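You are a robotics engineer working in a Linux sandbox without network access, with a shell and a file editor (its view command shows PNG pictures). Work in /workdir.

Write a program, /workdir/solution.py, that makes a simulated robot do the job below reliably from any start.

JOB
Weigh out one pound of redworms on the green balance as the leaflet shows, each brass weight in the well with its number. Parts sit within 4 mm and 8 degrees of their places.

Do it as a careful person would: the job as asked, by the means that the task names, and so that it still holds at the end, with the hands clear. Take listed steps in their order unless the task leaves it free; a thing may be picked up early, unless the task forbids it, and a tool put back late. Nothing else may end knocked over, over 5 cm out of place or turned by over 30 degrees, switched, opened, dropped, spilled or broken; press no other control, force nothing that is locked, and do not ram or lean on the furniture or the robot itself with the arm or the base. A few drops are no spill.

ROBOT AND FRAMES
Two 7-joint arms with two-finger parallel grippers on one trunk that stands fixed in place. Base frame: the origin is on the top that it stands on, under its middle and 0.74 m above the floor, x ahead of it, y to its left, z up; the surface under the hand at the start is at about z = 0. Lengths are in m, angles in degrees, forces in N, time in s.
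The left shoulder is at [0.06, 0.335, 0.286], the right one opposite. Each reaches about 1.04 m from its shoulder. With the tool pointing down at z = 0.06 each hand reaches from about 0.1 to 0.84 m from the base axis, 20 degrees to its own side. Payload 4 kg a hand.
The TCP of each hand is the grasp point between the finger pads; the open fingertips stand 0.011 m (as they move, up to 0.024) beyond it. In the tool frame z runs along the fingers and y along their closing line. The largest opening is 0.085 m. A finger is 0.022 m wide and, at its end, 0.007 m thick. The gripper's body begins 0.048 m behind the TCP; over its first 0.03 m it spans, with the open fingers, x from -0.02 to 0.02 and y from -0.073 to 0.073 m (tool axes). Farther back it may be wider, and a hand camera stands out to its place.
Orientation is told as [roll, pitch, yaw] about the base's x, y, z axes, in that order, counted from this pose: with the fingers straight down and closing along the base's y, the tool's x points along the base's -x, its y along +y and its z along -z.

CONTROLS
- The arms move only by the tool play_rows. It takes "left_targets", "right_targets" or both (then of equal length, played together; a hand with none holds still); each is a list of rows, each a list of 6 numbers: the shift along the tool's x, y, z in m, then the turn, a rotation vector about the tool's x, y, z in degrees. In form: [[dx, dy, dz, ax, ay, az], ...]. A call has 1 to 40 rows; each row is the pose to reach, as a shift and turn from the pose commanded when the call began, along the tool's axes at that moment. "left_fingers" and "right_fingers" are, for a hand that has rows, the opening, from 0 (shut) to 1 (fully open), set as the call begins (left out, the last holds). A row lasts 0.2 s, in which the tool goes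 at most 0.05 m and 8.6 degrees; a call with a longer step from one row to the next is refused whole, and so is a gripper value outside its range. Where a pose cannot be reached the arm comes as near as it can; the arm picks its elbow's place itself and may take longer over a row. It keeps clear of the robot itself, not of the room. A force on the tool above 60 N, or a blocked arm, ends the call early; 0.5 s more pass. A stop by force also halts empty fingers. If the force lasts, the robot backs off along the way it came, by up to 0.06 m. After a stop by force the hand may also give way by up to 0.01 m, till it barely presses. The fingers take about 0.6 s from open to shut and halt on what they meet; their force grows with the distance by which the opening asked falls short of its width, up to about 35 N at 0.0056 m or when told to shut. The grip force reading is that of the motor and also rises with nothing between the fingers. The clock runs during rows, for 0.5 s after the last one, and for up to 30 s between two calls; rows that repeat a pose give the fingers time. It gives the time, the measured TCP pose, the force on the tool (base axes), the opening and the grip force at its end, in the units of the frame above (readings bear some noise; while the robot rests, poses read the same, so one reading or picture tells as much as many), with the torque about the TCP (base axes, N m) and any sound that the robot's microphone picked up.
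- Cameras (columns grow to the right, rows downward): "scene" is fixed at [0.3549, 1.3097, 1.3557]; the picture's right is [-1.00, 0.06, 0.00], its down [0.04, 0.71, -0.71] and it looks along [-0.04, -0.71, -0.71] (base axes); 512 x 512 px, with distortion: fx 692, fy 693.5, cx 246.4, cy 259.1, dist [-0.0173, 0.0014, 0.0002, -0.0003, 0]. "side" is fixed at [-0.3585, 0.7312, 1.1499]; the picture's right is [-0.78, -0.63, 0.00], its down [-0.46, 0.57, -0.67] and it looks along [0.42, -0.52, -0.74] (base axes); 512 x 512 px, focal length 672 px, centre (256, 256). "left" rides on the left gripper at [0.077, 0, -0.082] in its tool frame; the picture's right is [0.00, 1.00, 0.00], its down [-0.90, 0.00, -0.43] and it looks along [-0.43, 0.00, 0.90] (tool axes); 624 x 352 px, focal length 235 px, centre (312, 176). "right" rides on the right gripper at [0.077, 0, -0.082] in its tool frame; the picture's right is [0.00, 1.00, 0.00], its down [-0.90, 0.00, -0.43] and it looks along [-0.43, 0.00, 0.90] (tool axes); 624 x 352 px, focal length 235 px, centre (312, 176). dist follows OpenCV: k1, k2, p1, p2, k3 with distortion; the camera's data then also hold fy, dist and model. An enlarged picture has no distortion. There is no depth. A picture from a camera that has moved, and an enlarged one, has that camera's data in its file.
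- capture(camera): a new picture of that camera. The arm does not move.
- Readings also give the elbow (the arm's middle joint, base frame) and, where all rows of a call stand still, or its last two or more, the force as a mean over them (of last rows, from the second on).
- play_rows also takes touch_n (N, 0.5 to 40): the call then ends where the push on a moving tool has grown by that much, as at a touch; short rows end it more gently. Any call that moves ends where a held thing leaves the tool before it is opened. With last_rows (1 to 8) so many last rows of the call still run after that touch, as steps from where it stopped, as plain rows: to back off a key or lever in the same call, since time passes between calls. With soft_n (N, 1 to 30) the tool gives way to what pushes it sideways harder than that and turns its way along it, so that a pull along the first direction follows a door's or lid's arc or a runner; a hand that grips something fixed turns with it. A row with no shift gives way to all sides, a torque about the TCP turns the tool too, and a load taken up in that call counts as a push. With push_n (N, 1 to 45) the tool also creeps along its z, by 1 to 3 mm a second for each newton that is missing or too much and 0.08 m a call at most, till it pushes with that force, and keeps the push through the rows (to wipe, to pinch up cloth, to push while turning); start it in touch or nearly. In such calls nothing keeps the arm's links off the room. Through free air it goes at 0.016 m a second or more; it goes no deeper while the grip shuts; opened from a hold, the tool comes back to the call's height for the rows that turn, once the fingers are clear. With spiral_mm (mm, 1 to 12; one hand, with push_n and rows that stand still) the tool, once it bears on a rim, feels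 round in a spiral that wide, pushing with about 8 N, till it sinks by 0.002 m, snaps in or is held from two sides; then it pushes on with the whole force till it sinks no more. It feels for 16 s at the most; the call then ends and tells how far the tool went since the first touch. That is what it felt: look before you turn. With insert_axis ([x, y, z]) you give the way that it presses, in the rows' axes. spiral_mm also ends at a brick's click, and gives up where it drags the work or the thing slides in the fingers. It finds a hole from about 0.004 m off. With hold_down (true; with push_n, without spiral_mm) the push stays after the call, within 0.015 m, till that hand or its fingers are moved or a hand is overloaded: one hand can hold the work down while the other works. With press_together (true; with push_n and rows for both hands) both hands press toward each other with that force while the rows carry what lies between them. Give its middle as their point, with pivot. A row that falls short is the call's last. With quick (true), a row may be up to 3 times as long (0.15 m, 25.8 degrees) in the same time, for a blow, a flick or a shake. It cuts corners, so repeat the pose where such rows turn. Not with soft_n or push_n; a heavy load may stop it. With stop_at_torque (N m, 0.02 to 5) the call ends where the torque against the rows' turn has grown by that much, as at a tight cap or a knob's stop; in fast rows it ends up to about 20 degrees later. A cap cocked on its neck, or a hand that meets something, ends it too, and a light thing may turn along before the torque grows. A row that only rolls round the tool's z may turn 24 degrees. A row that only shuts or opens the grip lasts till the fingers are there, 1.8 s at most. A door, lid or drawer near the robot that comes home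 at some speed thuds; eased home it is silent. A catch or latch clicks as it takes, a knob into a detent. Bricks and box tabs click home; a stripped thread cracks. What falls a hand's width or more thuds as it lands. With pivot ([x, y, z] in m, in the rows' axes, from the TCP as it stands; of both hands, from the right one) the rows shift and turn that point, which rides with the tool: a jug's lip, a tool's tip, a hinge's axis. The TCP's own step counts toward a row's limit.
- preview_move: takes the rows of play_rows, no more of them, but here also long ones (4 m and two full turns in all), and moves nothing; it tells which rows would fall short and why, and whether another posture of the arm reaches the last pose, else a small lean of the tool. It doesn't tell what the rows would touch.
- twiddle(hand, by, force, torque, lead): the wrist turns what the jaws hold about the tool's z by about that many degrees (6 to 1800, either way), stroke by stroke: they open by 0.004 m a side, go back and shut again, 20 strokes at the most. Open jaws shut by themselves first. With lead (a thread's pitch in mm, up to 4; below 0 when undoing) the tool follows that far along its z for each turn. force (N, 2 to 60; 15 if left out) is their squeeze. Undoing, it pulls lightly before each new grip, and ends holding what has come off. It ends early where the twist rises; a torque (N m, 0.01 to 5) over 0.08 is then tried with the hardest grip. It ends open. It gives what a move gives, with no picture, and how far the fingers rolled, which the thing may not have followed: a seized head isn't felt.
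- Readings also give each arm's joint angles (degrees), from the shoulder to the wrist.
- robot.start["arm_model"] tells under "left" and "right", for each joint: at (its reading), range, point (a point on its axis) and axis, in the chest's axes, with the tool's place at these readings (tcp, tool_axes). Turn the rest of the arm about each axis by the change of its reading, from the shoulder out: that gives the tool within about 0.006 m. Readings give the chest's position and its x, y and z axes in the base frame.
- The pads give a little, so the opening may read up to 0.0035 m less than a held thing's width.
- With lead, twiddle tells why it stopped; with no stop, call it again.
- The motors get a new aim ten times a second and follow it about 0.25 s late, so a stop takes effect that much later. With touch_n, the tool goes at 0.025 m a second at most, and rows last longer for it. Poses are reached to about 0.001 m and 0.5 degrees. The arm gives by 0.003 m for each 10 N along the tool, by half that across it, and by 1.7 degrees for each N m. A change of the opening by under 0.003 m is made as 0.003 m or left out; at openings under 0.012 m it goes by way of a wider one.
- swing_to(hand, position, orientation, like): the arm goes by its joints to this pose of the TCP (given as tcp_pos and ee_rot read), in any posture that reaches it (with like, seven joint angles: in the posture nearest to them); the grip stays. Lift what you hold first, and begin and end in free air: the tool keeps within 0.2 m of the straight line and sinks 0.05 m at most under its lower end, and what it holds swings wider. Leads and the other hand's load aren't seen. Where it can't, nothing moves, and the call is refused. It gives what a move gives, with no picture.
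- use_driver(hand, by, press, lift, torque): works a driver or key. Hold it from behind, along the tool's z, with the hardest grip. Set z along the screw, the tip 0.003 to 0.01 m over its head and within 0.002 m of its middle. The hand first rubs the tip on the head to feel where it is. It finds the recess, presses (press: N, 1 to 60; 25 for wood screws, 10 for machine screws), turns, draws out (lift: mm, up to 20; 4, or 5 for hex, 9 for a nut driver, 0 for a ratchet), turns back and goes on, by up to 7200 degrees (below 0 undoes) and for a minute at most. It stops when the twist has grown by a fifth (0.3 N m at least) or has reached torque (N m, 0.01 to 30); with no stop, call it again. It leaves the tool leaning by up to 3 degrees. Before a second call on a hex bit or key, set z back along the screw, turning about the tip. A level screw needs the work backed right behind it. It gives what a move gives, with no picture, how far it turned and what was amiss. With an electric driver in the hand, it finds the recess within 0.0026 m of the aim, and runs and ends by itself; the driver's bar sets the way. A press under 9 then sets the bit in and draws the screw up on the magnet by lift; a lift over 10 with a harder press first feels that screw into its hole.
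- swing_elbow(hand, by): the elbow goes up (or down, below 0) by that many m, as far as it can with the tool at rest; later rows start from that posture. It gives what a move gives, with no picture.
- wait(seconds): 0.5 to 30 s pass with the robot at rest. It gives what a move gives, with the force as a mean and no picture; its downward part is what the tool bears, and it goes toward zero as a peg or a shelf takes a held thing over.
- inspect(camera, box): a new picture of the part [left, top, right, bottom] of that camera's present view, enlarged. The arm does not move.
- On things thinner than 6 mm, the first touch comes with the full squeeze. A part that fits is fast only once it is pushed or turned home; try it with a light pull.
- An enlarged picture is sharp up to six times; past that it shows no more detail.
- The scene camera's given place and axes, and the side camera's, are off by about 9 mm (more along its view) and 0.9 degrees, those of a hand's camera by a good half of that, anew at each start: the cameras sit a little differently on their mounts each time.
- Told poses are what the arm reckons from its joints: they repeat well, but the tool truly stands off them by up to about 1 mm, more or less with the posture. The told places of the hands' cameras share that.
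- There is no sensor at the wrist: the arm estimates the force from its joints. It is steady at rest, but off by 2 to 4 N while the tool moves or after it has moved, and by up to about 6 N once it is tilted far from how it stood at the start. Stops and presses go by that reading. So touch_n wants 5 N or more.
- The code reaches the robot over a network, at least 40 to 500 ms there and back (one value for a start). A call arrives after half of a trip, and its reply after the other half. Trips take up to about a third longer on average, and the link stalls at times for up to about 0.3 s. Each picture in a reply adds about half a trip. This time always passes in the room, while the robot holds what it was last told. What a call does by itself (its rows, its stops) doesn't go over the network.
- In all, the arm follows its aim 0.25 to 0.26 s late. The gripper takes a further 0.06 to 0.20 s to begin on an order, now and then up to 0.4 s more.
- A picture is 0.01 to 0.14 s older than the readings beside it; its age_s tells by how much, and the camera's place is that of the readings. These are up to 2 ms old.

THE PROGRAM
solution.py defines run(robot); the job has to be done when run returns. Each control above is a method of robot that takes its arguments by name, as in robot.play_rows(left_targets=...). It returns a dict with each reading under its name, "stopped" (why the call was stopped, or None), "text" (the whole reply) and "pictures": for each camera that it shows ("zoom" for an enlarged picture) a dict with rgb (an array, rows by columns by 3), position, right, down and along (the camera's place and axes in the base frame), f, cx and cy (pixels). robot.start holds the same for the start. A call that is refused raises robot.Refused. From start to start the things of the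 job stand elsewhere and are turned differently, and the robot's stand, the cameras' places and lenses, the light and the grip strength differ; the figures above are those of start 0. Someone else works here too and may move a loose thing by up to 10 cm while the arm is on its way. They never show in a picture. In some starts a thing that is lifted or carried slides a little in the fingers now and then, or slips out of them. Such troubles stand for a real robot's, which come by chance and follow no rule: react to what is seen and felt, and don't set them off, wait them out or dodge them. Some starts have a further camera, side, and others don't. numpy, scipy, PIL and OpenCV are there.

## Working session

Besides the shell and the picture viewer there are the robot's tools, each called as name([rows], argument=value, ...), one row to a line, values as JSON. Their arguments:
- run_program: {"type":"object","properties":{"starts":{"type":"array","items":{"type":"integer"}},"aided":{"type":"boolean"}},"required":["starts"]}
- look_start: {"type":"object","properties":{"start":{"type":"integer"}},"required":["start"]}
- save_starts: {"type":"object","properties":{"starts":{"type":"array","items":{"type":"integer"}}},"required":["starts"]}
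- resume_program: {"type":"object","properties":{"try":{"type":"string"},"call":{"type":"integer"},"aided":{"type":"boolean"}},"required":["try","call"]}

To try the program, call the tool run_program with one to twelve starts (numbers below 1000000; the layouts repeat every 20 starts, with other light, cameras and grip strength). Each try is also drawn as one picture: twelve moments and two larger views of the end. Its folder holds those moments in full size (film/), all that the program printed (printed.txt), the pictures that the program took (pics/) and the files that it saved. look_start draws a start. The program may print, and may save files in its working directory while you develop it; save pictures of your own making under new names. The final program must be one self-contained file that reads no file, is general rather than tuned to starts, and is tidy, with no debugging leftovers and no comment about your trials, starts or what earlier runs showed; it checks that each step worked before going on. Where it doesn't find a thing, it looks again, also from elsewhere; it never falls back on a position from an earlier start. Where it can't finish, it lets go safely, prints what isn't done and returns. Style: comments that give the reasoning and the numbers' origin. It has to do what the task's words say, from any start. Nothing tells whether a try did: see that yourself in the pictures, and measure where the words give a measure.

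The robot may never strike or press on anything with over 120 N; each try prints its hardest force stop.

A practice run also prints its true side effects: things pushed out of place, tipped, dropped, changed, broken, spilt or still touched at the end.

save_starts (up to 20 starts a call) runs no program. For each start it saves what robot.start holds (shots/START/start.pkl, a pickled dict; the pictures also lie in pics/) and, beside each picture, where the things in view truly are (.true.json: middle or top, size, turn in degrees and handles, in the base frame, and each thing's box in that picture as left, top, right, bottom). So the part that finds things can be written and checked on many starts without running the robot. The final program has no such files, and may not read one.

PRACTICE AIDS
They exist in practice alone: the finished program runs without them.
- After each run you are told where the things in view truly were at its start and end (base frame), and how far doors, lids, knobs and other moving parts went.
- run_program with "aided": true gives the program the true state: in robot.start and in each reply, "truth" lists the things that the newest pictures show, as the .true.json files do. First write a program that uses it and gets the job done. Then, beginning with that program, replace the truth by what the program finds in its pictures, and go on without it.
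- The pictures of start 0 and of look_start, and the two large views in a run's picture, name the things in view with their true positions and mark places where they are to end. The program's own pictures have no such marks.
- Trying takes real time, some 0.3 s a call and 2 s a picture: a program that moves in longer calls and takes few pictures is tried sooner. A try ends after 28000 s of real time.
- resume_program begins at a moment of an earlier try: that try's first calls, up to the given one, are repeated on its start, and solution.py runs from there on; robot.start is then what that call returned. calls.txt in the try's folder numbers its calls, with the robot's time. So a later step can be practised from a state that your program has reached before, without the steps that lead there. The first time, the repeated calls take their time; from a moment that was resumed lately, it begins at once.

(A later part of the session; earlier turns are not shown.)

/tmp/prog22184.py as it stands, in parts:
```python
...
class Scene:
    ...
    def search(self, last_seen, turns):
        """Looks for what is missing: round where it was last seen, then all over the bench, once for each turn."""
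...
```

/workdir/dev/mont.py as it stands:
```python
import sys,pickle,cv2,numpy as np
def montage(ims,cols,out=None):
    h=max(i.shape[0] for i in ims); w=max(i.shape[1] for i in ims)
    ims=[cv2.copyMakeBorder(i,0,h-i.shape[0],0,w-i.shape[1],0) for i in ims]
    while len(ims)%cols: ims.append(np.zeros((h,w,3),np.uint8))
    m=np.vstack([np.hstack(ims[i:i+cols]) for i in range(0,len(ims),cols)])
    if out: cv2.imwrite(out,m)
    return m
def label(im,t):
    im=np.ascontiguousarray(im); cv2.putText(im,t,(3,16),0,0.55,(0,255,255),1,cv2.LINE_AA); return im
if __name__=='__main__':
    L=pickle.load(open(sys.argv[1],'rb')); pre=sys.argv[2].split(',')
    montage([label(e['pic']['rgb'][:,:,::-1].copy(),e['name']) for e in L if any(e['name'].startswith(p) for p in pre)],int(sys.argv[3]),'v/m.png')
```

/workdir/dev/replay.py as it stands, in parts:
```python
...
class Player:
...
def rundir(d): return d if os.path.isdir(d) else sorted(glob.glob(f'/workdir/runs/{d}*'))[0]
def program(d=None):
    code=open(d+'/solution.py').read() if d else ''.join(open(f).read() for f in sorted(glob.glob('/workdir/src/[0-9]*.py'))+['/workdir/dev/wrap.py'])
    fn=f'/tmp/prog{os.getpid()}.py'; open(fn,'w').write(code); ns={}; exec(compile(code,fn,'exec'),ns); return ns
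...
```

```bash
cd /workdir; cat dev/replay.py dev/wrap.py; cat src/55_look.py; ls runs | tail -14; ls runs/014_start63
```

```text
# replay.py RUNDIR [upto]: runs that try's own solution.py (or src with SRC=1) on its recorded replies
import sys,os,pickle,glob,numpy as np,cv2
sys.path.insert(0,'/workdir/dev')
from mont import *
np.set_printoptions(precision=3,suppress=True,linewidth=200)
class End(BaseException): pass
def records(d):
    f=open(d+'/rec.pkl','rb'); o=[]
    while True:
        try: o.append(pickle.load(f))
        except (EOFError,pickle.UnpicklingError): return o
class Player:
    class Refused(Exception): pass
    def __init__(s,d,upto=10**9): s.L=records(d); s.start=s.L[0]; s.i=0; s.upto=upto
    def __getattr__(s,name):
        def call(**kw):
            s.i+=1
            if s.i>=len(s.L) or s.i>s.upto: raise End
            n,k,r=s.L[s.i]
            if n!=name: print('DIVERGED at',s.i,n,name); raise End
            if isinstance(r,str): raise s.Refused(r)
            return r
        return call
def rundir(d): return d if os.path.isdir(d) else sorted(glob.glob(f'/workdir/runs/{d}*'))[0]
def program(d=None):
    code=open(d+'/solution.py').read() if d else ''.join(open(f).read() for f in sorted(glob.glob('/workdir/src/[0-9]*.py'))+['/workdir/dev/wrap.py'])
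    fn=f'/tmp/prog{os.getpid()}.py'; open(fn,'w').write(code); ns={}; exec(compile(code,fn,'exec'),ns); return ns
def replay(d,upto=10**9,src=False):
    d=rundir(d); ns=program(None if src else d)
    try: ns['run'](Player(d,upto),False,f'/tmp/diag{os.getpid()}.txt')
    except End: pass
    return ns
def draw(ns,view,things,text='',zoom=1,cols=((0,255,0),(255,0,255),(255,255,0))):
    im=cv2.resize(view.rgb[:,:,::-1].astype(np.uint8),None,fx=zoom,fy=zoom,interpolation=cv2.INTER_CUBIC)
    for t,col in zip(things,cols):
        if t is None: continue
        e=ns['visible_edges'](t,view,[])
        for u in view.project(ns['carry'](t.pose,e[:,:3])): cv2.circle(im,tuple((((u+.5)*zoom-.5)*16).round().astype(int)),12,col,-1,cv2.LINE_AA,4)
    return label(im,text)


# ---- dev wrapper (not part of the final program) ----
import pickle, time, traceback
_S = dict(n=0, t=0.0, truth=[], out=None, views=[])
def _say(*a):
    if _S['out'] is None: return
    print(f"[{_S['n']:3d} {_S['t']:6.1f}s]", *a, file=_S['out'], flush=True)
def _vs(views): return [dict(n=getattr(v, 'n', 0), pose=v.pose, width=getattr(v, 'width', 0), hand=getattr(v, 'hand', '')) for v in views]
def _mm(v): return '(' + ','.join(f'{1e3*x:.1f}' for x in v) + ')'
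_KEY = {'8 oz ': 'eight', '4 oz ': 'four ', '2 oz ': 'two o', 'cup o': 'redwo', 'black': 'black', 'white': 'white', 'green': 'green'}
def _true(thing):
    k = _KEY.get(thing.shape.name[:5])
    c = [t for t in _S['truth'] if k and t['name'].startswith(k)]
    if not c: return ''
    t = min(c, key=lambda t: np.linalg.norm(np.array(t['centre']) - thing.middle))
    return f" | err{_mm(thing.middle - t['centre'])} true tilt {t.get('tilt')} yaw {t.get('yaw')}"
def _desc(t): return f"{t.shape.name[:9]} at{_mm(t.middle)} tilt {tilt(t.pose):.1f} yaw {heading(t.pose):.1f}"
class _Rec:
    def __init__(s, robot, save=True):
        s._r, s.start, s.Refused = robot, robot.start, robot.Refused
        s.f = open('rec.pkl', 'wb') if save else None
        s.dump(dict(robot.start))
    def dump(s, x):
        if s.f: pickle.dump(x, s.f); s.f.flush()
    def __getattr__(s, name):
        def call(**kw):
            _S['n'] += 1
            try: r = getattr(s._r, name)(**kw)
            except s._r.Refused as e:
                s.dump((name, kw, str(e))); _say('REFUSED', name, str(e)[:200]); raise
            s.dump((name, kw, dict(r)))
            _S['t'] = r.get('time', _S['t'])
            if r.get('truth') and r.get('pictures'): _S['truth'] = r['truth']
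            if r.get('stopped'): _say('STOPPED', name, r['stopped'])
            if name == 'play_rows':
                h = 'left' if 'left_targets' in kw else 'right'
                _say('   rows', h, len(kw[h + '_targets']), {k: (round(v, 3) if isinstance(v, float) else v) for k, v in kw.items() if 'targets' not in k}, 'tcp', _mm(r[h + '_tcp_pos']), 'F', r[h + '_contact_force'], 'w', r[h + '_width'], 'g', r[h + '_grasp_force'])
            return r
        return call
def _wrap(owner, name, after=None, before=None):
    g = globals(); f = g[name] if owner is None else getattr(owner, name)
    def w(*a, **k):
        pre = before(*a, **k) if before else None
        t0 = time.process_time(); r = f(*a, **k); _S['cpu'] = time.process_time() - t0
        if after: after(r, pre, *a, **k)
        return r
    if owner is None: g[name] = w
    else: setattr(owner, name, w)
def _a(r, pre, *a, **k):
    if _S.get('fresh', True) or r[0] > _S['share']: _S['share'] = r[0]; _S['best'] = r[1]
    _S['fresh'] = False
_wrap(None, 'refined', _a)
def _a(r, pre, scene, thing, views, doubts):
    d = twist(inv(pre) @ _S['best'].pose)
    _say(f"refit {'ok ' if r else 'BAD'} {_S['share']:.2f} {_desc(thing)} moved{_mm(_S['best'].middle - carry(pre, thing.shape.middle))} {np.degrees(np.linalg.norm(d[3:])):.1f}deg views {[v['n'] for v in _vs(views)]}" + _true(thing))
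    _S['views'].append((_S['n'], _vs(views), Thing(_S['best'].shape, _S['best'].pose), Thing(thing.shape, pre)))
_wrap(Scene, 'refit', _a, lambda scene, thing, *a: (_S.update(fresh=True), thing.pose)[1])
def _a(r, pre, arm, *a, **k):
    if _S['n'] // 100 > _S.get('saved', 0) and _S.get('save') and 'states' in _S:
    r.n, r.width, r.hand, _S['look'] = _S['n'], arm.width, arm.name, r
_wrap(Arm, 'look', _a)
def _a(r, pre, shapes, views, *a, **k):
    _say(f"identify {r[0]:.2f} {_desc(r[1])} views {[v['n'] for v in _vs(views)]}" + _true(r[1])); _S['views'].append((_S['n'], _vs(views), Thing(r[1].shape, r[1].pose), None))
_wrap(None, 'identify_round', _a); _wrap(None, 'identify_flat', _a)
def _plan(p): return p and f"{p.arm.name} {_desc(p.thing)} cost {p.cost:.2f} hold lean {lean_of(p.hold.pose):.0f} z {p.hold.pose[2,3]*1e3:.0f} w {p.hold.width*1e3:.0f} open {p.opening*1e3:.0f} final {p.stow.final} goal{_mm(p.stow.goal[:3,3])}"
def _state(sc): return dict(n=_S['n'], things=[(t.shape.name, getattr(t.shape, 'lean', 0), t.pose) for t in sc.things], arms=[(a.q, a.pose, a.width, a.camera.error, a.camera.cast) for a in sc.arms])
_wrap(None, 'choose', lambda r, pre, *a: _say(f"PLAN ({_S['cpu']:.0f}s)", _plan(r)), lambda sc, *a: _S.setdefault('states', []).append(_state(sc)))
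_wrap(None, 'recover', None, lambda scene, s: _say('SETBACK', s, [t.shape.name for t in s.doubted], '@', [f.name for f in traceback.extract_tb(s.__traceback__) if f.name != 'w'][1:]))
_wrap(Scene, 'first_look', lambda r, pre, s: _say('FIRST LOOK missing', [m.name for m in s.missing()], 'cal', [_mm(a.camera.error[:3, 3]) for a in s.arms]), lambda s: _S.update(scene=s))
def _a(r, pre, scene, arm):
    t = arm.held; v = _S['look']; _S['views'].append((_S['n'], _vs([v]), Thing(t.shape, t.pose), Thing(t.shape, v.tool @ pre)))
    _say(f"gauge {_S['share']:.2f} {_desc(t)} slid", _mm(carry(arm.grip, t.shape.middle) - carry(pre, t.shape.middle)), np.degrees(twist(arm.grip @ inv(pre))[3:]).round(1), 'lag', _mm(arm.lag[:3, 3]), _true(t))
_wrap(None, 'gauge', _a, lambda scene, arm: (_S.update(fresh=True), arm.grip)[1])
def _dump(path):
    fits = [(n, views, best.shape.name, best.pose, pre and pre.pose) for n, views, best, pre in _S['views']]
    pickle.dump(dict(fits=fits, states=_S.get('states'), cams={a.name: (a.camera.error, a.camera.cast) for a in _S['scene'].arms}), open(path, 'wb'))
_run = run
def run(robot, save=True, out='diag.txt'):
    _S['save'] = save; _S['out'] = open(out, 'w'); t0 = time.process_time()
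    try: _run(_Rec(robot, save))
    except Exception:
        _say(traceback.format_exc()); print(traceback.format_exc()[-400:])
        if not save: raise
    if save: _dump('fits.pkl')
    print(f"calls {_S['n']} time {_S['t']:.0f} cpu {time.process_time()-t0:.0f}")
# ----------------------------------------------------------------------------
# Where to look from
# ----------------------------------------------------------------------------
def survey_poses(side, turn):
    """Poses from which a hand's camera sees its half of the bench from all round. Each turn gives others."""
    stations = [(0.37, 0.30, -15, 0), (0.35, 0, 90, 10), (0.36, 0.12, 140, 0),  # x, y, yaw, pitch
                (0.33, 0.35, 180, 0), (0.33, 0.55, 150, 10)]
    aside = 0.05 * np.sign(turn) * np.array([np.cos(2 * turn), np.sin(2 * turn), 0])
    return [rigid(aside + [x, side * y, 0.32]) @ spin(Z, side * (yaw + 50 * turn)) @ spin(Y, pitch) @ FINGERS_DOWN
            for x, y, yaw, pitch in stations]


def viewpoints(arm, thing, slant, unlike, farther=0.0):
    """Postures from which the arm's camera sees the thing well, the best first.

    slant: the wanted angle of the line of sight from the vertical. unlike: camera poses to differ from.
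    """
    mount, poses, cost = arm.camera.mount, [], []
    ranges = 0.21 + 0.9 * thing.shape.radius + farther + np.array([0, 0.04, 0.08])
    for yaw, pitch, roll in product(range(0, 360, 15), (-30, -15, 0, 15, 30), (-25, 0, 25)):
        tool = spin(Z, yaw) @ spin(Y, pitch) @ spin(X, roll) @ FINGERS_DOWN
        camera = tool @ mount
        sight = camera[:3, :3] @ unit(Z - 0.15 * Y)  # a little above the picture's centre, clear of the fingers
        off = abs(angle(sight, -Z) - slant)
        if off < 25:
            alike = sum(max(0, 1 - np.linalg.norm(twist(inv(c) @ camera)[3:]) / 1.6)
                        + max(0, 1 - angle(sight, thing.middle - c[:3, 3]) / 50) for c in unlike)
            for k, reach in enumerate(ranges):
                poses.append(rigid(thing.middle - reach * sight - camera[:3, 3]) @ tool)
                cost.append(off / 25 + 0.2 * k + abs(roll) / 100 + abs(pitch) / 150 + 1.5 * alike)
    poses, cost = np.array(poses), np.array(cost)
    q, index = arm.chain.solve(poses, (0, -30, 30))
    cost = cost[index] + arm.effort(q)
    blockers, own = arm.room.blockers([thing]), finger_solids(arm.width)
    shell = thing.shell[::max(1, len(thing.shape.shell) // 40)] + 0.003 * Z  # a little up, off what it stands on
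    found = []
    for batch in np.array_split(np.argsort(cost), len(cost) // 40 + 1):
        if len(batch) == 0 or (found and cost[batch[0]] > min(c for c, _ in found)):
            break
        for i in batch[arm.gap(q[batch], arm.room.travel) >= Arm.TRANSIT]:
            tool = poses[index[i]]
            lost = hidden(blockers, (tool @ mount)[:3, 3], shell)
            lost |= hidden(own, mount[:3, 3], carry(inv(tool), shell), -0.003)
            seen = carry(inv(tool @ mount), shell)
            lost |= (np.abs(seen[:, :2]) / seen[:, 2:] * arm.camera.f > 0.47 * arm.camera.size).any(1)
            found.append((cost[i] + 5 * lost.mean(), i))
    return [q[i] for _, i in sorted(found)[:4]]


013_start49
013_start53
014_start63
014_start64
014_start66
014_start70
014_start71
014_start73
014_start74
014_start75
014_start76
014_start77
014_start78
014_start79
calls.txt
diag.txt
film
film.png
fits.pkl
pics
printed.txt
rec.pkl
solution.py
```

```bash
cd /workdir; grep -n "^\[3[2-5][0-9] " runs/014_start63/diag.txt | cut -c1-230; echo; grep -h "gauge" runs/014_*/diag.txt | awk '{print}' | grep -c . ; grep -h "gauge" runs/01[0-4]_*/diag.txt | python3 -c "
import sys,re
n=0
for l in sys.stdin:
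    m=re.search(r'slid \(([^)]*)\) \[([^\]]*)\]',l)
    if not m: continue
    s=[float(x) for x in m.group(1).split(',')]; r=[float(x) for x in m.group(2).split()]
    if max(map(abs,r))>10 or max(map(abs,s))>5: print(l.strip()[:220])
"
```

```text
192:[324  942.4s] refit ok  0.87 cup of re at(507.0,14.0,33.7) tilt 0.4 yaw -0.0 moved(-0.1,-0.4,0.1) 0.4deg views [324] | err(-0.0,0.0,1.7) true tilt 0 yaw 63.0
193:[325  945.4s]    rows left 5 {'left_fingers': 0.812} tcp (507.3,14.6,127.7) F [0.6, 1.6, -0.8] w 0.0692 g 0.2
194:[326  948.7s]    rows left 6 {'touch_n': 7} tcp (505.4,14.2,57.6) F [-0.3, 0.9, -0.6] w 0.0692 g 0.0
195:[327  950.7s]    rows left 5 {'left_fingers': 0.0} tcp (505.7,13.8,58.4) F [-0.1, 0.7, -0.4] w 0.0544 g 42.3
196:[328  953.4s]    rows left 11 {} tcp (506.2,14.1,143.0) F [1.3, 0.8, -1.8] w 0.0544 g 43.1
197:[329  953.4s] gauge 0.78 cup of re at(506.8,14.0,118.5) tilt 0.4 yaw 0.3 slid (-0.3,0.1,0.4) [ 0.  -0.2  0. ] lag (-0.1,0.3,0.1)  | err(-0.2,0.0,1.5) true tilt 0 yaw 63.0
198:[334  960.2s] gauge 0.75 cup of re at(350.6,-30.0,215.6) tilt 30.4 yaw -48.8 slid (-18.9,2.4,-5.8) [ -2.9 -30.3  -3.1] lag (0.2,0.5,0.6)  | err(13.6,13.0,-4.4) true tilt 0 yaw 11.0
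199:[337  967.4s] gauge 0.61 cup of re at(336.8,-43.5,208.6) tilt 0.6 yaw -53.0 slid (-0.3,-0.4,1.1) [-0.1 -0.6  0.5] lag (-0.1,-0.3,0.5)  | err(10.8,8.5,-15.4) true tilt 31 yaw 3.0
200:[338  967.4s] refit ok  0.68 white cup at(381.4,-49.2,110.4) tilt 0.3 yaw 128.1 moved(0.0,-0.3,-0.3) 0.7deg views [338] | err(-0.6,0.8,0.4) true tilt 0 yaw 127.0
201:[339  976.4s] STOPPED play_rows stopped in row 6 (left hand): the force on the tool changed by as much as was asked; the commanded pose now lies on the row's line, as far along as the tool got
202:[339  976.4s]    rows left 6 {'touch_n': 7} tcp (331.8,-48.2,172.0) F [2.7, 2.3, 0.0] w 0.0544 g 42.0
203:[339  976.4s] SETBACK something is in the way of the cup of redworms ['white cup holder'] @ ['carry_out', 'put', 'lower']
204:[340  977.4s]    rows left 2 {} tcp (331.7,-48.8,187.5) F [2.3, 2.6, -2.2] w 0.0544 g 42.0
205:[344  987.1s] STOPPED play_rows stopped in row 9 (left hand): the force on the tool changed by as much as was asked; the commanded pose now lies on the row's line, as far along as the tool got
206:[344  987.1s]    rows left 9 {'touch_n': 7} tcp (434.4,150.2,58.0) F [1.0, 2.7, 0.9] w 0.054 g 40.3
207:[345  988.9s]    rows left 5 {'left_fingers': 0.718} tcp (434.4,150.2,57.9) F [1.2, 2.7, 0.1] w 0.0612 g 0.0
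208:[346  991.2s]    rows left 9 {} tcp (465.0,171.3,118.7) F [0.5, 1.6, -0.2] w 0.0612 g 0.2
209:[347  993.2s]    rows left 5 {'left_fingers': 1.0} tcp (464.9,171.1,117.3) F [1.0, 1.2, -0.2] w 0.0852 g 0.1

570
[107  382.7s] gauge slid (0.0,0.2,6.7) [ 0.2  0.4 -2.1] lag (1.7,-0.2,0.5)
[104  374.5s] gauge slid (-0.0,0.1,7.0) [-0.2  0.4 -0. ] lag (0.1,-1.1,-0.4)
[495 1453.6s] gauge slid (-11.8,-0.8,0.4) [ -0.2 -23.4   1.2] lag (-1.4,-0.8,1.0)
[499 1462.7s] gauge slid (11.2,-0.1,0.7) [ 0.3 20.8 -0.7] lag (-2.0,-1.5,0.4)
[107  394.9s] gauge slid (-0.1,-0.1,5.5) [ 0.  -0.1  0. ] lag (0.1,0.3,0.1)
[141  446.4s] gauge 0.92 white cup at(488.0,88.5,184.3) tilt 0.3 yaw 135.2 slid (0.2,0.1,6.2) [0.1 0.3 0. ] lag (-1.7,0.0,-0.1)  | err(-0.0,0.5,0.3) true tilt 1 yaw 135.0
[107  398.8s] gauge 0.89 black wei at(293.4,38.4,183.4) tilt 0.5 yaw 10.2 slid (0.5,0.1,5.9) [ 0.1  0.6 -4. ] lag (0.6,0.5,0.3)  | err(-1.6,-0.6,1.4) true tilt 1 yaw 10.0
[309  918.9s] gauge 0.80 2 oz weig at(273.3,-0.1,185.5) tilt 0.6 yaw 36.0 slid (7.4,-0.2,-1.5) [0.8 0.3 0.4] lag (-0.3,-0.8,-0.1)  | err(0.3,-0.1,0.5) true tilt 2 yaw -159.0
[576 1979.6s] gauge 0.87 white cup at(439.6,519.2,112.9) tilt 0.3 yaw 60.0 slid (0.1,-0.0,6.6) [-0.1 -0.2 -0.1] lag (-0.0,-0.9,-0.5)  | err(-0.4,-0.8,0.9) true tilt 0 yaw -30.0
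[333 1108.2s] gauge 0.92 white cup at(439.5,-335.7,114.8) tilt 0.6 yaw 90.3 slid (-0.2,0.1,5.4) [ 0.1 -0.4 -0.2] lag (-1.5,1.8,0.2)  | err(0.5,1.3,0.8) true tilt 0 yaw 0.0
[533 1803.4s] gauge 0.88 white cup at(470.4,-49.4,186.1) tilt 0.2 yaw 125.4 slid (0.2,0.0,5.2) [-0.3  0.2 -0.3] lag (-0.9,0.7,0.1)  | err(0.4,0.6,0.1) true tilt 0 yaw 35.0
[281 1025.9s] gauge 0.82 8 oz weig at(111.2,452.3,58.7) tilt 74.9 yaw 7.7 slid (-6.3,-0.2,3.3) [  1.  -15.8  -3.6] lag (0.2,1.5,0.2)  | err(-0.8,0.3,-0.3) true tilt 73 yaw 170.0
[287 1043.7s] gauge 0.78 8 oz weig at(256.0,71.1,190.4) tilt 10.3 yaw -39.9 slid (-3.7,-0.2,0.7) [  0.2 -10.4   0.2] lag (-0.4,0.8,-0.4)  | err(-0.0,0.1,0.4) true tilt 11 yaw 136.0
[288 1014.6s] gauge 0.65 2 oz weig at(283.8,19.1,109.6) tilt 11.1 yaw -1.5 slid (-7.6,-0.3,-1.4) [ -0.5 -11.   -0.1] lag (1.2,-0.6,1.1)  | err(-5.2,1.1,5.6) true tilt 1 yaw -78.0
[292 1018.6s] gauge 0.76 2 oz weig at(294.3,18.1,112.1) tilt 10.4 yaw -0.1 slid (6.1,0.1,3.2) [ 0.8 10.1 -1.4] lag (0.4,-0.6,-0.5)  | err(-2.7,0.1,-0.9) true tilt 10 yaw -78.0
[295 1027.8s] gauge 0.71 2 oz weig at(283.6,18.8,108.3) tilt 5.9 yaw -0.8 slid (-6.5,0.2,-1.6) [ 0.1 -5.5 -1.2] lag (0.7,-0.3,-0.4)  | err(-7.4,0.8,4.3) true tilt 1 yaw -80.0
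[298 1031.5s] gauge 0.74 2 oz weig at(295.0,17.3,114.4) tilt 6.6 yaw -3.4 slid (7.3,0.2,0.7) [-0.7  6.5  2.8] lag (0.5,-0.8,-0.3)  | err(-1.0,0.3,0.4) true tilt 6 yaw -81.0
[302 1036.0s] gauge 0.79 2 oz weig at(266.9,19.9,102.4) tilt 26.5 yaw -1.6 slid (-19.2,-1.2,13.3) [  1.8 -26.4  -0.8] lag (1.0,-0.9,-0.2)  | err(-24.1,1.9,-1.6) true tilt 1 yaw -78.0
[614 2105.4s] gauge 0.85 white cup at(258.1,20.0,190.3) tilt 0.2 yaw -0.3 slid (-0.1,-0.7,5.7) [ 0.  -0.3  1.4] lag (-0.1,-0.6,-0.2)  | err(-0.9,-0.0,0.3) true tilt 0 yaw -90.0
[334  960.2s] gauge 0.75 cup of re at(350.6,-30.0,215.6) tilt 30.4 yaw -48.8 slid (-18.9,2.4,-5.8) [ -2.9 -30.3  -3.1] lag (0.2,0.5,0.6)  | err(13.6,13.0,-4.4) true tilt 0 yaw 11.0
[444 1411.6s] gauge 0.86 cup of re at(280.0,234.6,129.2) tilt 0.5 yaw 13.5 slid (0.9,-0.1,-5.9) [-0.1  0.8  0.1] lag (0.6,-0.3,0.2)  | err(-0.0,0.6,2.2) true tilt 0 yaw 26.0
[353 1118.7s] gauge 0.82 8 oz weig at(454.5,424.6,91.1) tilt 60.0 yaw -170.2 slid (6.4,-0.4,8.9) [ 1.6 30.7 -0.3] lag (0.8,0.2,-0.1)  | err(-2.5,-0.4,0.1) true tilt 60 yaw -67.0
```

```bash
cd /workdir; grep -l "\[353 1118.7s\] gauge" runs/*/diag.txt; grep -l "\[281 1025.9s\] gauge" runs/*/diag.txt;  grep -l "\[444 1411.6s\] gauge" runs/*/diag.txt; grep -l "\[309  918.9s\] gauge" runs/*/diag.txt; cat dev/state.py | head -60; cat src/50_arm.py
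```

```text
runs/014_start79/diag.txt
runs/013_start48/diag.txt
runs/014_start64/diag.txt
runs/012_start28/diag.txt
# state.py: builds a Scene (current src) from a state saved by the wrapper, with a robot that just goes where told
import sys; sys.path.insert(0,'/workdir/dev')
from replay import *
globals().update(program()); import os
class Fake:
    class Refused(Exception): pass
    def __init__(s,st): s.start=st; s.r=dict(st)
    def swing_to(s,hand,position,orientation,like):
        s.r=dict(s.r); s.r[hand+'_tcp_pos']=position; s.r[hand+'_ee_rot']=orientation; s.r[hand+'_joint angles']=like; return s.r
def first(d):
    return pickle.load(open(rundir(d)+'/rec.pkl','rb'))
def scene_from(start,state):
    sc=Scene(Fake(start)); shapes={s.name:s for s in (*WANTED,BOARD,LEAFLET)}
    for name,lean,pose in state['things']:
        sh=shapes[name]
        if lean: sh=TIPPED[lean>0]
        sc.things.append(Thing(sh,pose))
    sc.note_places(); sc.room.learn_bounds(sc.all(LEAFLET)[0]); sc.room.travel=.078; sc.floor=[Thing(FLOOR,sc.all(LEAFLET)[0].pose)]
    for a,(q,pose,w,e,c) in zip(sc.arms,state['arms']): a.q,a.pose,a.width,a.camera.error,a.camera.cast=q,pose,w,e,c
    return sc
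def states(d):
    d=rundir(d)
    if os.path.exists(d+'/states.pkl'): return pickle.load(open(d+'/states.pkl','rb'))
    return pickle.load(open(d+'/fits.pkl','rb'))['states']
def open_places(sc): return next(filter(None,[[p for p in step if not sc.occupant(p)] for step in STEPS]),None)
# ----------------------------------------------------------------------------
# An arm: its state, its clearance and its moves
# ----------------------------------------------------------------------------
class Setback(Exception):
    """A move or step did not go as planned. doubted: things that may not be where they were believed to be."""

    def __init__(self, reason, *doubted):
        super().__init__(reason)
        self.doubted = doubted


class NoWay(Setback):
    """A move was not begun, for want of a free way."""


class Arm:
    TRANSIT = 0.02  # clearance asked of a swing, whose way is known less well than that of rows

    def __init__(self, robot, name, chain, room):
        self.robot, self.name, self.chain, self.room = robot, name, chain, room
        self.camera, self.other = Camera(robot.start, name), None
        self.lag = np.eye(4)  # from the pose that the last picture told to the one that was asked
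        self.held, self.grip = None, None  # the thing in the fingers, and its pose in the tool frame
        self.read(robot.start)

    def read(self, reply, aim=None):
        """Rows count from the commanded pose, so that is kept unless the arm stopped or fell far short.

        The measured pose bears 0.4 mm of noise, and gives by 3 mm under 10 N.
        """
        self.q = np.array(reply[self.name + "_joint angles"])
        self.width = reply[self.name + "_width"]
        self.pose = tool_pose(reply, self.name)
        miss = twist(inv(aim) @ self.pose) if aim is not None else np.ones(6)
        reached = not reply["stopped"] and np.linalg.norm(miss[:3]) < 0.007 and np.linalg.norm(miss[3:]) < 0.05
        if reached:
            self.pose = aim
        if self.held:
            self.held.pose = self.pose @ self.grip
            if self.width < 0.004:  # the thinnest part of anything is a weight's neck, 9 mm
                lost, self.held = self.held, None
                raise Setback(f"the {lost.shape.name} slipped out of the fingers", lost)
        return reached

    def look(self, thing=None, spare=0.0):
        """A picture from the hand's camera, enlarged to the thing and that much round it."""
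        picture = None
        if thing:
            seen = carry(inv(self.pose @ self.camera.mount), thing.shell)
            depth = np.maximum(seen[:, 2:], 0.02)
            uv, margin = seen[:, :2] / depth * self.camera.f + self.camera.centre, spare * self.camera.f / depth
            corners = np.clip([(uv - margin).min(0), (uv + margin).max(0)], 0, self.camera.size).astype(int)
            part = (corners[1] - corners[0]) / self.camera.size
            if part.min() > 0.02 and part.max() < 0.9:
                with suppress(self.robot.Refused):
                    picture = self.robot.inspect(camera=self.name, box=corners.ravel().tolist())["pictures"]["zoom"]
        view = View(self.camera, picture or self.robot.capture(camera=self.name)["pictures"][self.name], self.width)
        self.lag = inv(view.tool) @ self.pose
        return view

    # -- clearance ------------------------------------------------------------
    def balls(self):
        balls = hand_balls(round(self.width, 3))
        if self.held:
            balls = np.r_[balls, np.c_[carry(self.grip, self.held.shape.shell), np.zeros(len(self.held.shape.shell))]]
        return balls

    def hand_gap(self, poses, balls, skip=(), floor=0.0):
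        return self.room.gap(spread(poses, balls), balls[:, 3], [self.held, *skip], floor=floor)

    def body(self, q, balls):
        """Centres and radii of the large balls of hand and arm."""
        tool, points, _ = self.chain.forward(q)
        links, radii = link_balls(points)
        large = np.r_[balls[balls[:, 3] > 0.02], [[0, 0, -0.035, 0.08]]]
        return np.concatenate([links, spread(tool, large)], 1), np.r_[radii, large[:, 3]]

    def arm_gap(self, q, balls):
        """Clearance of the links from the room, and of links and hand from the rest of the robot."""
        mine, radii = self.body(q, balls)
        gap = self.room.gap(mine[:, :10], radii[:10], [self.held], columns=False)
        theirs, their_radii = self.other.body(self.other.q[None], self.other.balls())
        theirs = np.r_[theirs[0], self.other.chain.shoulder - [0 * Z, 0.1 * Z, 0.2 * Z]]
        their_radii = np.r_[their_radii, 0.07, 0.05, 0.05]
        apart = np.linalg.norm(mine[:, :, None] - theirs, axis=3) - radii[:, None] - their_radii
        own = np.concatenate([np.tile(self.chain.shoulder, (len(q), 1, 1)), mine[:, :3]], 1)
        folded = np.linalg.norm(mine[:, 9:, None] - own[:, None], axis=3) - radii[9:, None] - 0.06
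        return np.minimum(gap, np.minimum(apart.min((1, 2)), folded.min((1, 2))) - Room.SELF_MARGIN)

    def gaps(self, q, floor=0.0):
        balls = self.balls()
        return np.array([self.hand_gap(self.chain.forward(q)[0], balls, floor=floor), self.arm_gap(q, balls)])

    def gap(self, q, floor=0.0):
        return self.gaps(q, floor).min(0)

    def effort(self, q, start=None):
        """A cost for reaching postures: travel, a swivelled elbow, a straight wrist, near limits."""
        travel = np.abs(q - (self.q if start is None else start)) @ [1, 1, 0.7, 0.7, 0.5, 0.5, 0.4]
        return (travel / 400 + np.abs(q[:, 2]) / 150 + np.maximum(25 - np.abs(q[:, 5]), 0) / 25
                + np.maximum(12 - self.chain.slack(q), 0) / 12)

    # -- ways through free air ------------------------------------------------
    def clear_between(self, a, b, need, floor=0.0):
        q = np.linspace(a, b, 2 + int(np.abs(b - a).max() / 1.5))
        return self.gap(q[::6], floor).min() >= need and self.gap(q, floor).min() >= need

    def raised(self, q, height):
        """The postures that lift the tool from q, leaning it upright on the way if need be."""
        pose = self.chain.pose(q)
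        outward = unit((pose[:3, 3] - self.chain.shoulder) * [1, 1, 0])
        for away in (0, 0.5, 1):
            up, reached = self.chain.follow([q], (rigid(height * (Z + away * outward)) @ pose)[None], 6)
            if reached[0] and self.chain.slack(up)[0] > 1:
                return up[0]
        return q

    def route(self, goal):
        """Postures to swing through to the goal: straight if free, else over the top, else round."""
        start = self.q
        needs = np.clip(self.gap(np.array([start, goal])), -0.002, self.TRANSIT) - 0.001
        # If an end is in a narrow place, the way to it may be as narrow, but only if no wider one is found.
        for need in dict.fromkeys([self.TRANSIT - 0.001, max(needs.min(), 0.002)]):
            for h0, h1 in ((0, 0), (0.05, 0), (0, 0.05), (0.06, 0.06), (0.12, 0.04), (0.04, 0.12),
                           (0.12, 0.12), (0.2, 0.1), (0.1, 0.2), (0.2, 0.2)):
                a = self.raised(start, h0) if h0 else start
                b = self.raised(goal, h1) if h1 else goal
                if (self.clear_between(a, b, need, self.room.travel + self.TRANSIT - need)
                        and self.clear_between(start, a, needs[0]) and self.clear_between(b, goal, needs[1])):
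                    return [a, b, goal]
        return self.detour(start, goal, needs)

    def detour(self, start, goal, needs):
        """Grows a tree of free swings from each end, through random postures, until they meet."""
        rng = np.random.default_rng(0)
        trees = [[[start]], [[goal]]]
        low, high = np.minimum(start, goal) - 35, np.maximum(start, goal) + 35
        for turn in range(400):
            side = turn % 2
            aim = np.clip(rng.uniform(low, high), *(self.chain.range + [3, -3]).T)
            way = min(trees[side], key=lambda w: np.abs(w[-1] - aim).sum())
            aim = way[-1] + (aim - way[-1]) * rng.uniform(0.15, 0.7)
            roomy = self.gap(aim[None], self.room.travel)[0] >= self.TRANSIT
            if not roomy or not self.clear_between(way[-1], aim, needs[side]):
                continue
            trees[side].append(way + [aim])
            back = min(trees[1 - side], key=lambda w: np.abs(w[-1] - aim).sum())
            if self.clear_between(aim, back[-1], needs[1 - side]):
                way = way + [aim] + back[::-1]
                return (way[::-1] if side else way)[1:]
        raise NoWay(f"no free way for the {self.name} arm")

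    def escape(self, need):
        """If the clearance is less than need, makes a short straight move along which it only grows."""
        now = self.gaps(self.q[None])
        if now.min() >= need:
            return
        best, goal, lengths = now.min(), None, np.linspace(0.01, 0.15, 15)
        # Back along the fingers is the way they came; another must be clearly better to be taken.
        for way in [-self.pose[:3, 2], *unit(np.array([w for w in product((-1, 0, 1), repeat=3) if any(w)]))]:
            poses = np.array([rigid(length * way) @ self.pose for length in lengths])
            q, reached = self.chain.follow(np.tile(self.q, (len(poses), 1)), poses, 8)
            gaps = self.gaps(q)
            # Hand and links each keep what clearance they have won, up to the need.
            growing = (gaps > np.minimum(np.maximum.accumulate(np.c_[now, gaps[:, :-1]], 1), need) - 0.001).all(0)
            merit = np.where(np.cumprod(growing & reached & (self.chain.slack(q) > 0)),
                             np.minimum(gaps.min(0), self.TRANSIT + 0.005) - 0.02 * lengths, -1)
            if merit.max() > best + 0.002:
                best, goal = merit.max(), poses[merit.argmax()]
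        if goal is not None:
            self.move([goal], step=0.008)

    def go(self, goal, pose=None):
        """Swings to a posture; pose is the exact one that it stands for."""
        self.escape(0.002)
        way = self.route(goal)
        for i, q in enumerate(way):
            # Swings of at most 70 degrees stay near the straight line, as swing_to demands.
            # The last joint only spins the tool.
            span = np.abs(q - self.q) * [1, 1, 1, 1, 1, 1, 0.4]
            last = i == len(way) - 1
            if not last and (np.abs(q - self.q).max() < 1 or np.array_equal(q, goal)):
                continue
            stops = np.linspace(self.q, q, 2 + int(span.max() / 70))[1:]
            for k, stop in enumerate(stops):
                exact = last and pose is not None and k == len(stops) - 1
                self.swing(stop, pose if exact else self.chain.pose(stop))

    def visit(self, poses):
        """Goes to the easiest of the poses that is free. Tells whether there was one."""
        q, index = self.chain.solve(np.array(poses))
        free = np.flatnonzero(self.gap(q) > 0.01) if len(q) else index
        for i in free[np.argsort(self.effort(q[free]) + index[free])[:3]]:
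            with suppress(NoWay):
                self.go(q[i], poses[index[i]])
                return True
        return False

    def park(self):
        """Out of the other arm's way: to its own side, as far as the wall allows, and well above the bench."""
        side = np.sign(self.chain.shoulder[1])
        spot = np.array([0.3, max(0.55 * side, self.room.span[0] + 0.14), 0.34])
        if np.linalg.norm(self.pose[:3, 3] - spot) > 0.01:
            if not self.visit([rigid(spot) @ spin(Z, side * yaw) @ FINGERS_DOWN for yaw in (170, 130, 90)]):
                raise NoWay(f"no room to park the {self.name} arm")

    def swing(self, q, pose):
        turn = Rotation.from_matrix((pose @ FINGERS_DOWN)[:3, :3]).as_euler("xyz", degrees=True)
        try:
            reply = self.robot.swing_to(hand=self.name, position=pose[:3, 3].tolist(),
                                        orientation=turn.tolist(), like=q.tolist())
        except self.robot.Refused:
            between = np.linspace(self.q, q, 3 + int(np.abs(q - self.q).max() / 10))[1:-1]
            if not self.move([*self.chain.forward(between)[0], pose], step=0.03):
                raise Setback(f"the {self.name} arm could not swing there")
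            return
        if not self.read(reply, pose):
            raise Setback(f"the {self.name} arm stopped on its way: {reply['stopped']}")

    # -- straight moves -------------------------------------------------------
    def rows(self, poses, step):
        rows, at = [], self.pose
        for pose in poses:
            change = twist(inv(at) @ pose)
            n = int(max(np.linalg.norm(change[:3]) / step, np.degrees(np.linalg.norm(change[3:])) / 6)) + 1
            rows += [twist(inv(self.pose) @ blend(at, pose, k / n)) for k in range(1, n + 1)]
            at = pose
        return [[*row[:3].tolist(), *np.degrees(row[3:]).tolist()] for row in rows]

    def play(self, rows, aim, **options):
        try:
            reply = self.robot.play_rows(**{self.name + "_targets": rows}, **options)
        except self.robot.Refused as refusal:
            raise Setback(f"a move of the {self.name} arm was refused: {refusal}") from refusal
        return self.read(reply, aim)

    def move(self, poses, step=0.012, **options):
        """Straight lines through the poses, step metres a row. Tells whether it got there."""
        rows = self.rows(poses, step)
        if len(rows) > 40:
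            half = len(poses) // 2
            first = poses[:half] if half else [blend(self.pose, poses[0], 0.5)]
            return self.move(first, step, **options) and self.move(poses[half:], step, **options)
        return self.play(rows, poses[-1], **options)

    def set_fingers(self, width):
        """Five rows at rest give the fingers their 0.6 s and the delay before they begin."""
        self.play([[0] * 6] * 5, self.pose, **{self.name + "_fingers": float(np.clip(width / FULL_OPENING, 0, 1))})

    def open(self):
        """Opens the fingers wide, out of the camera's view, after rising as far as that takes."""
        if self.width < FULL_OPENING - 0.005:
            for up in (0, 0.03, 0.06, 0.1):
                pose = shifted(self.pose, 0, up)
                if self.hand_gap(pose[None], hand_balls(FULL_OPENING))[0] > 0.005:
                    break
            if up:
                self.move([pose])
            self.set_fingers(FULL_OPENING)
```

```bash
cd /workdir; cat > /tmp/g1.py <<'EOF'
import sys; sys.path.insert(0,'/workdir/dev')
from replay import *
d,upto=sys.argv[1],int(sys.argv[2])
d=rundir(d); ns=program(d)
real=ns['refined']
def spy(thing,views,doubts,blockers):
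    r=real(thing,views,doubts,blockers)
    import traceback
    if ns['_S']['n']>=upto-3 and any(f.name=='gauge' for f in traceback.extract_stack()):
        print(d[-12:],ns['_S']['n'],thing.shape.name,'share %.2f'%r[0],'edges',len(ns['visible_edges'](r[1],views[0],blockers)),'tilt %.0f'%ns['tilt'](r[1].pose),flush=True)
    return r
ns['refined']=spy
try: ns['run'](Player(d,upto),False,f'/tmp/diag{os.getpid()}.txt')
except End: pass
EOF
export OMP_NUM_THREADS=1; nproc
(timeout 560 python3 /tmp/g1.py 014_start63 337 > /tmp/g1a.txt 2>&1 &
timeout 560 python3 /tmp/g1.py 014_start79 353 > /tmp/g1b.txt 2>&1 &
timeout 560 python3 /tmp/g1.py 014_start64 444 > /tmp/g1c.txt 2>&1 &
wait); cat /tmp/g1[abc].txt
```

```text
1
Setback: the 2 oz weight slipped out of the fingers.
/014_start63 334 cup of redworms share 0.75 edges 130 tilt 30
/014_start63 336 cup of redworms share 0.61 edges 127 tilt 1
/014_start63 337 cup of redworms share 0.58 edges 152 tilt 15
Setback: the black weight plate slipped out of the fingers.
Setback: the white cup holder slipped out of the fingers.
Setback: the fingers did not close on the 8 oz weight as they should.
Setback: the 4 oz weight slipped out of the fingers.
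Setback: the 2 oz weight slipped out of the fingers.
Setback: the cup of redworms slipped out of the fingers.
/014_start64 441 cup of redworms share 0.75 edges 165 tilt 0
/014_start64 444 cup of redworms share 0.86 edges 123 tilt 0
```

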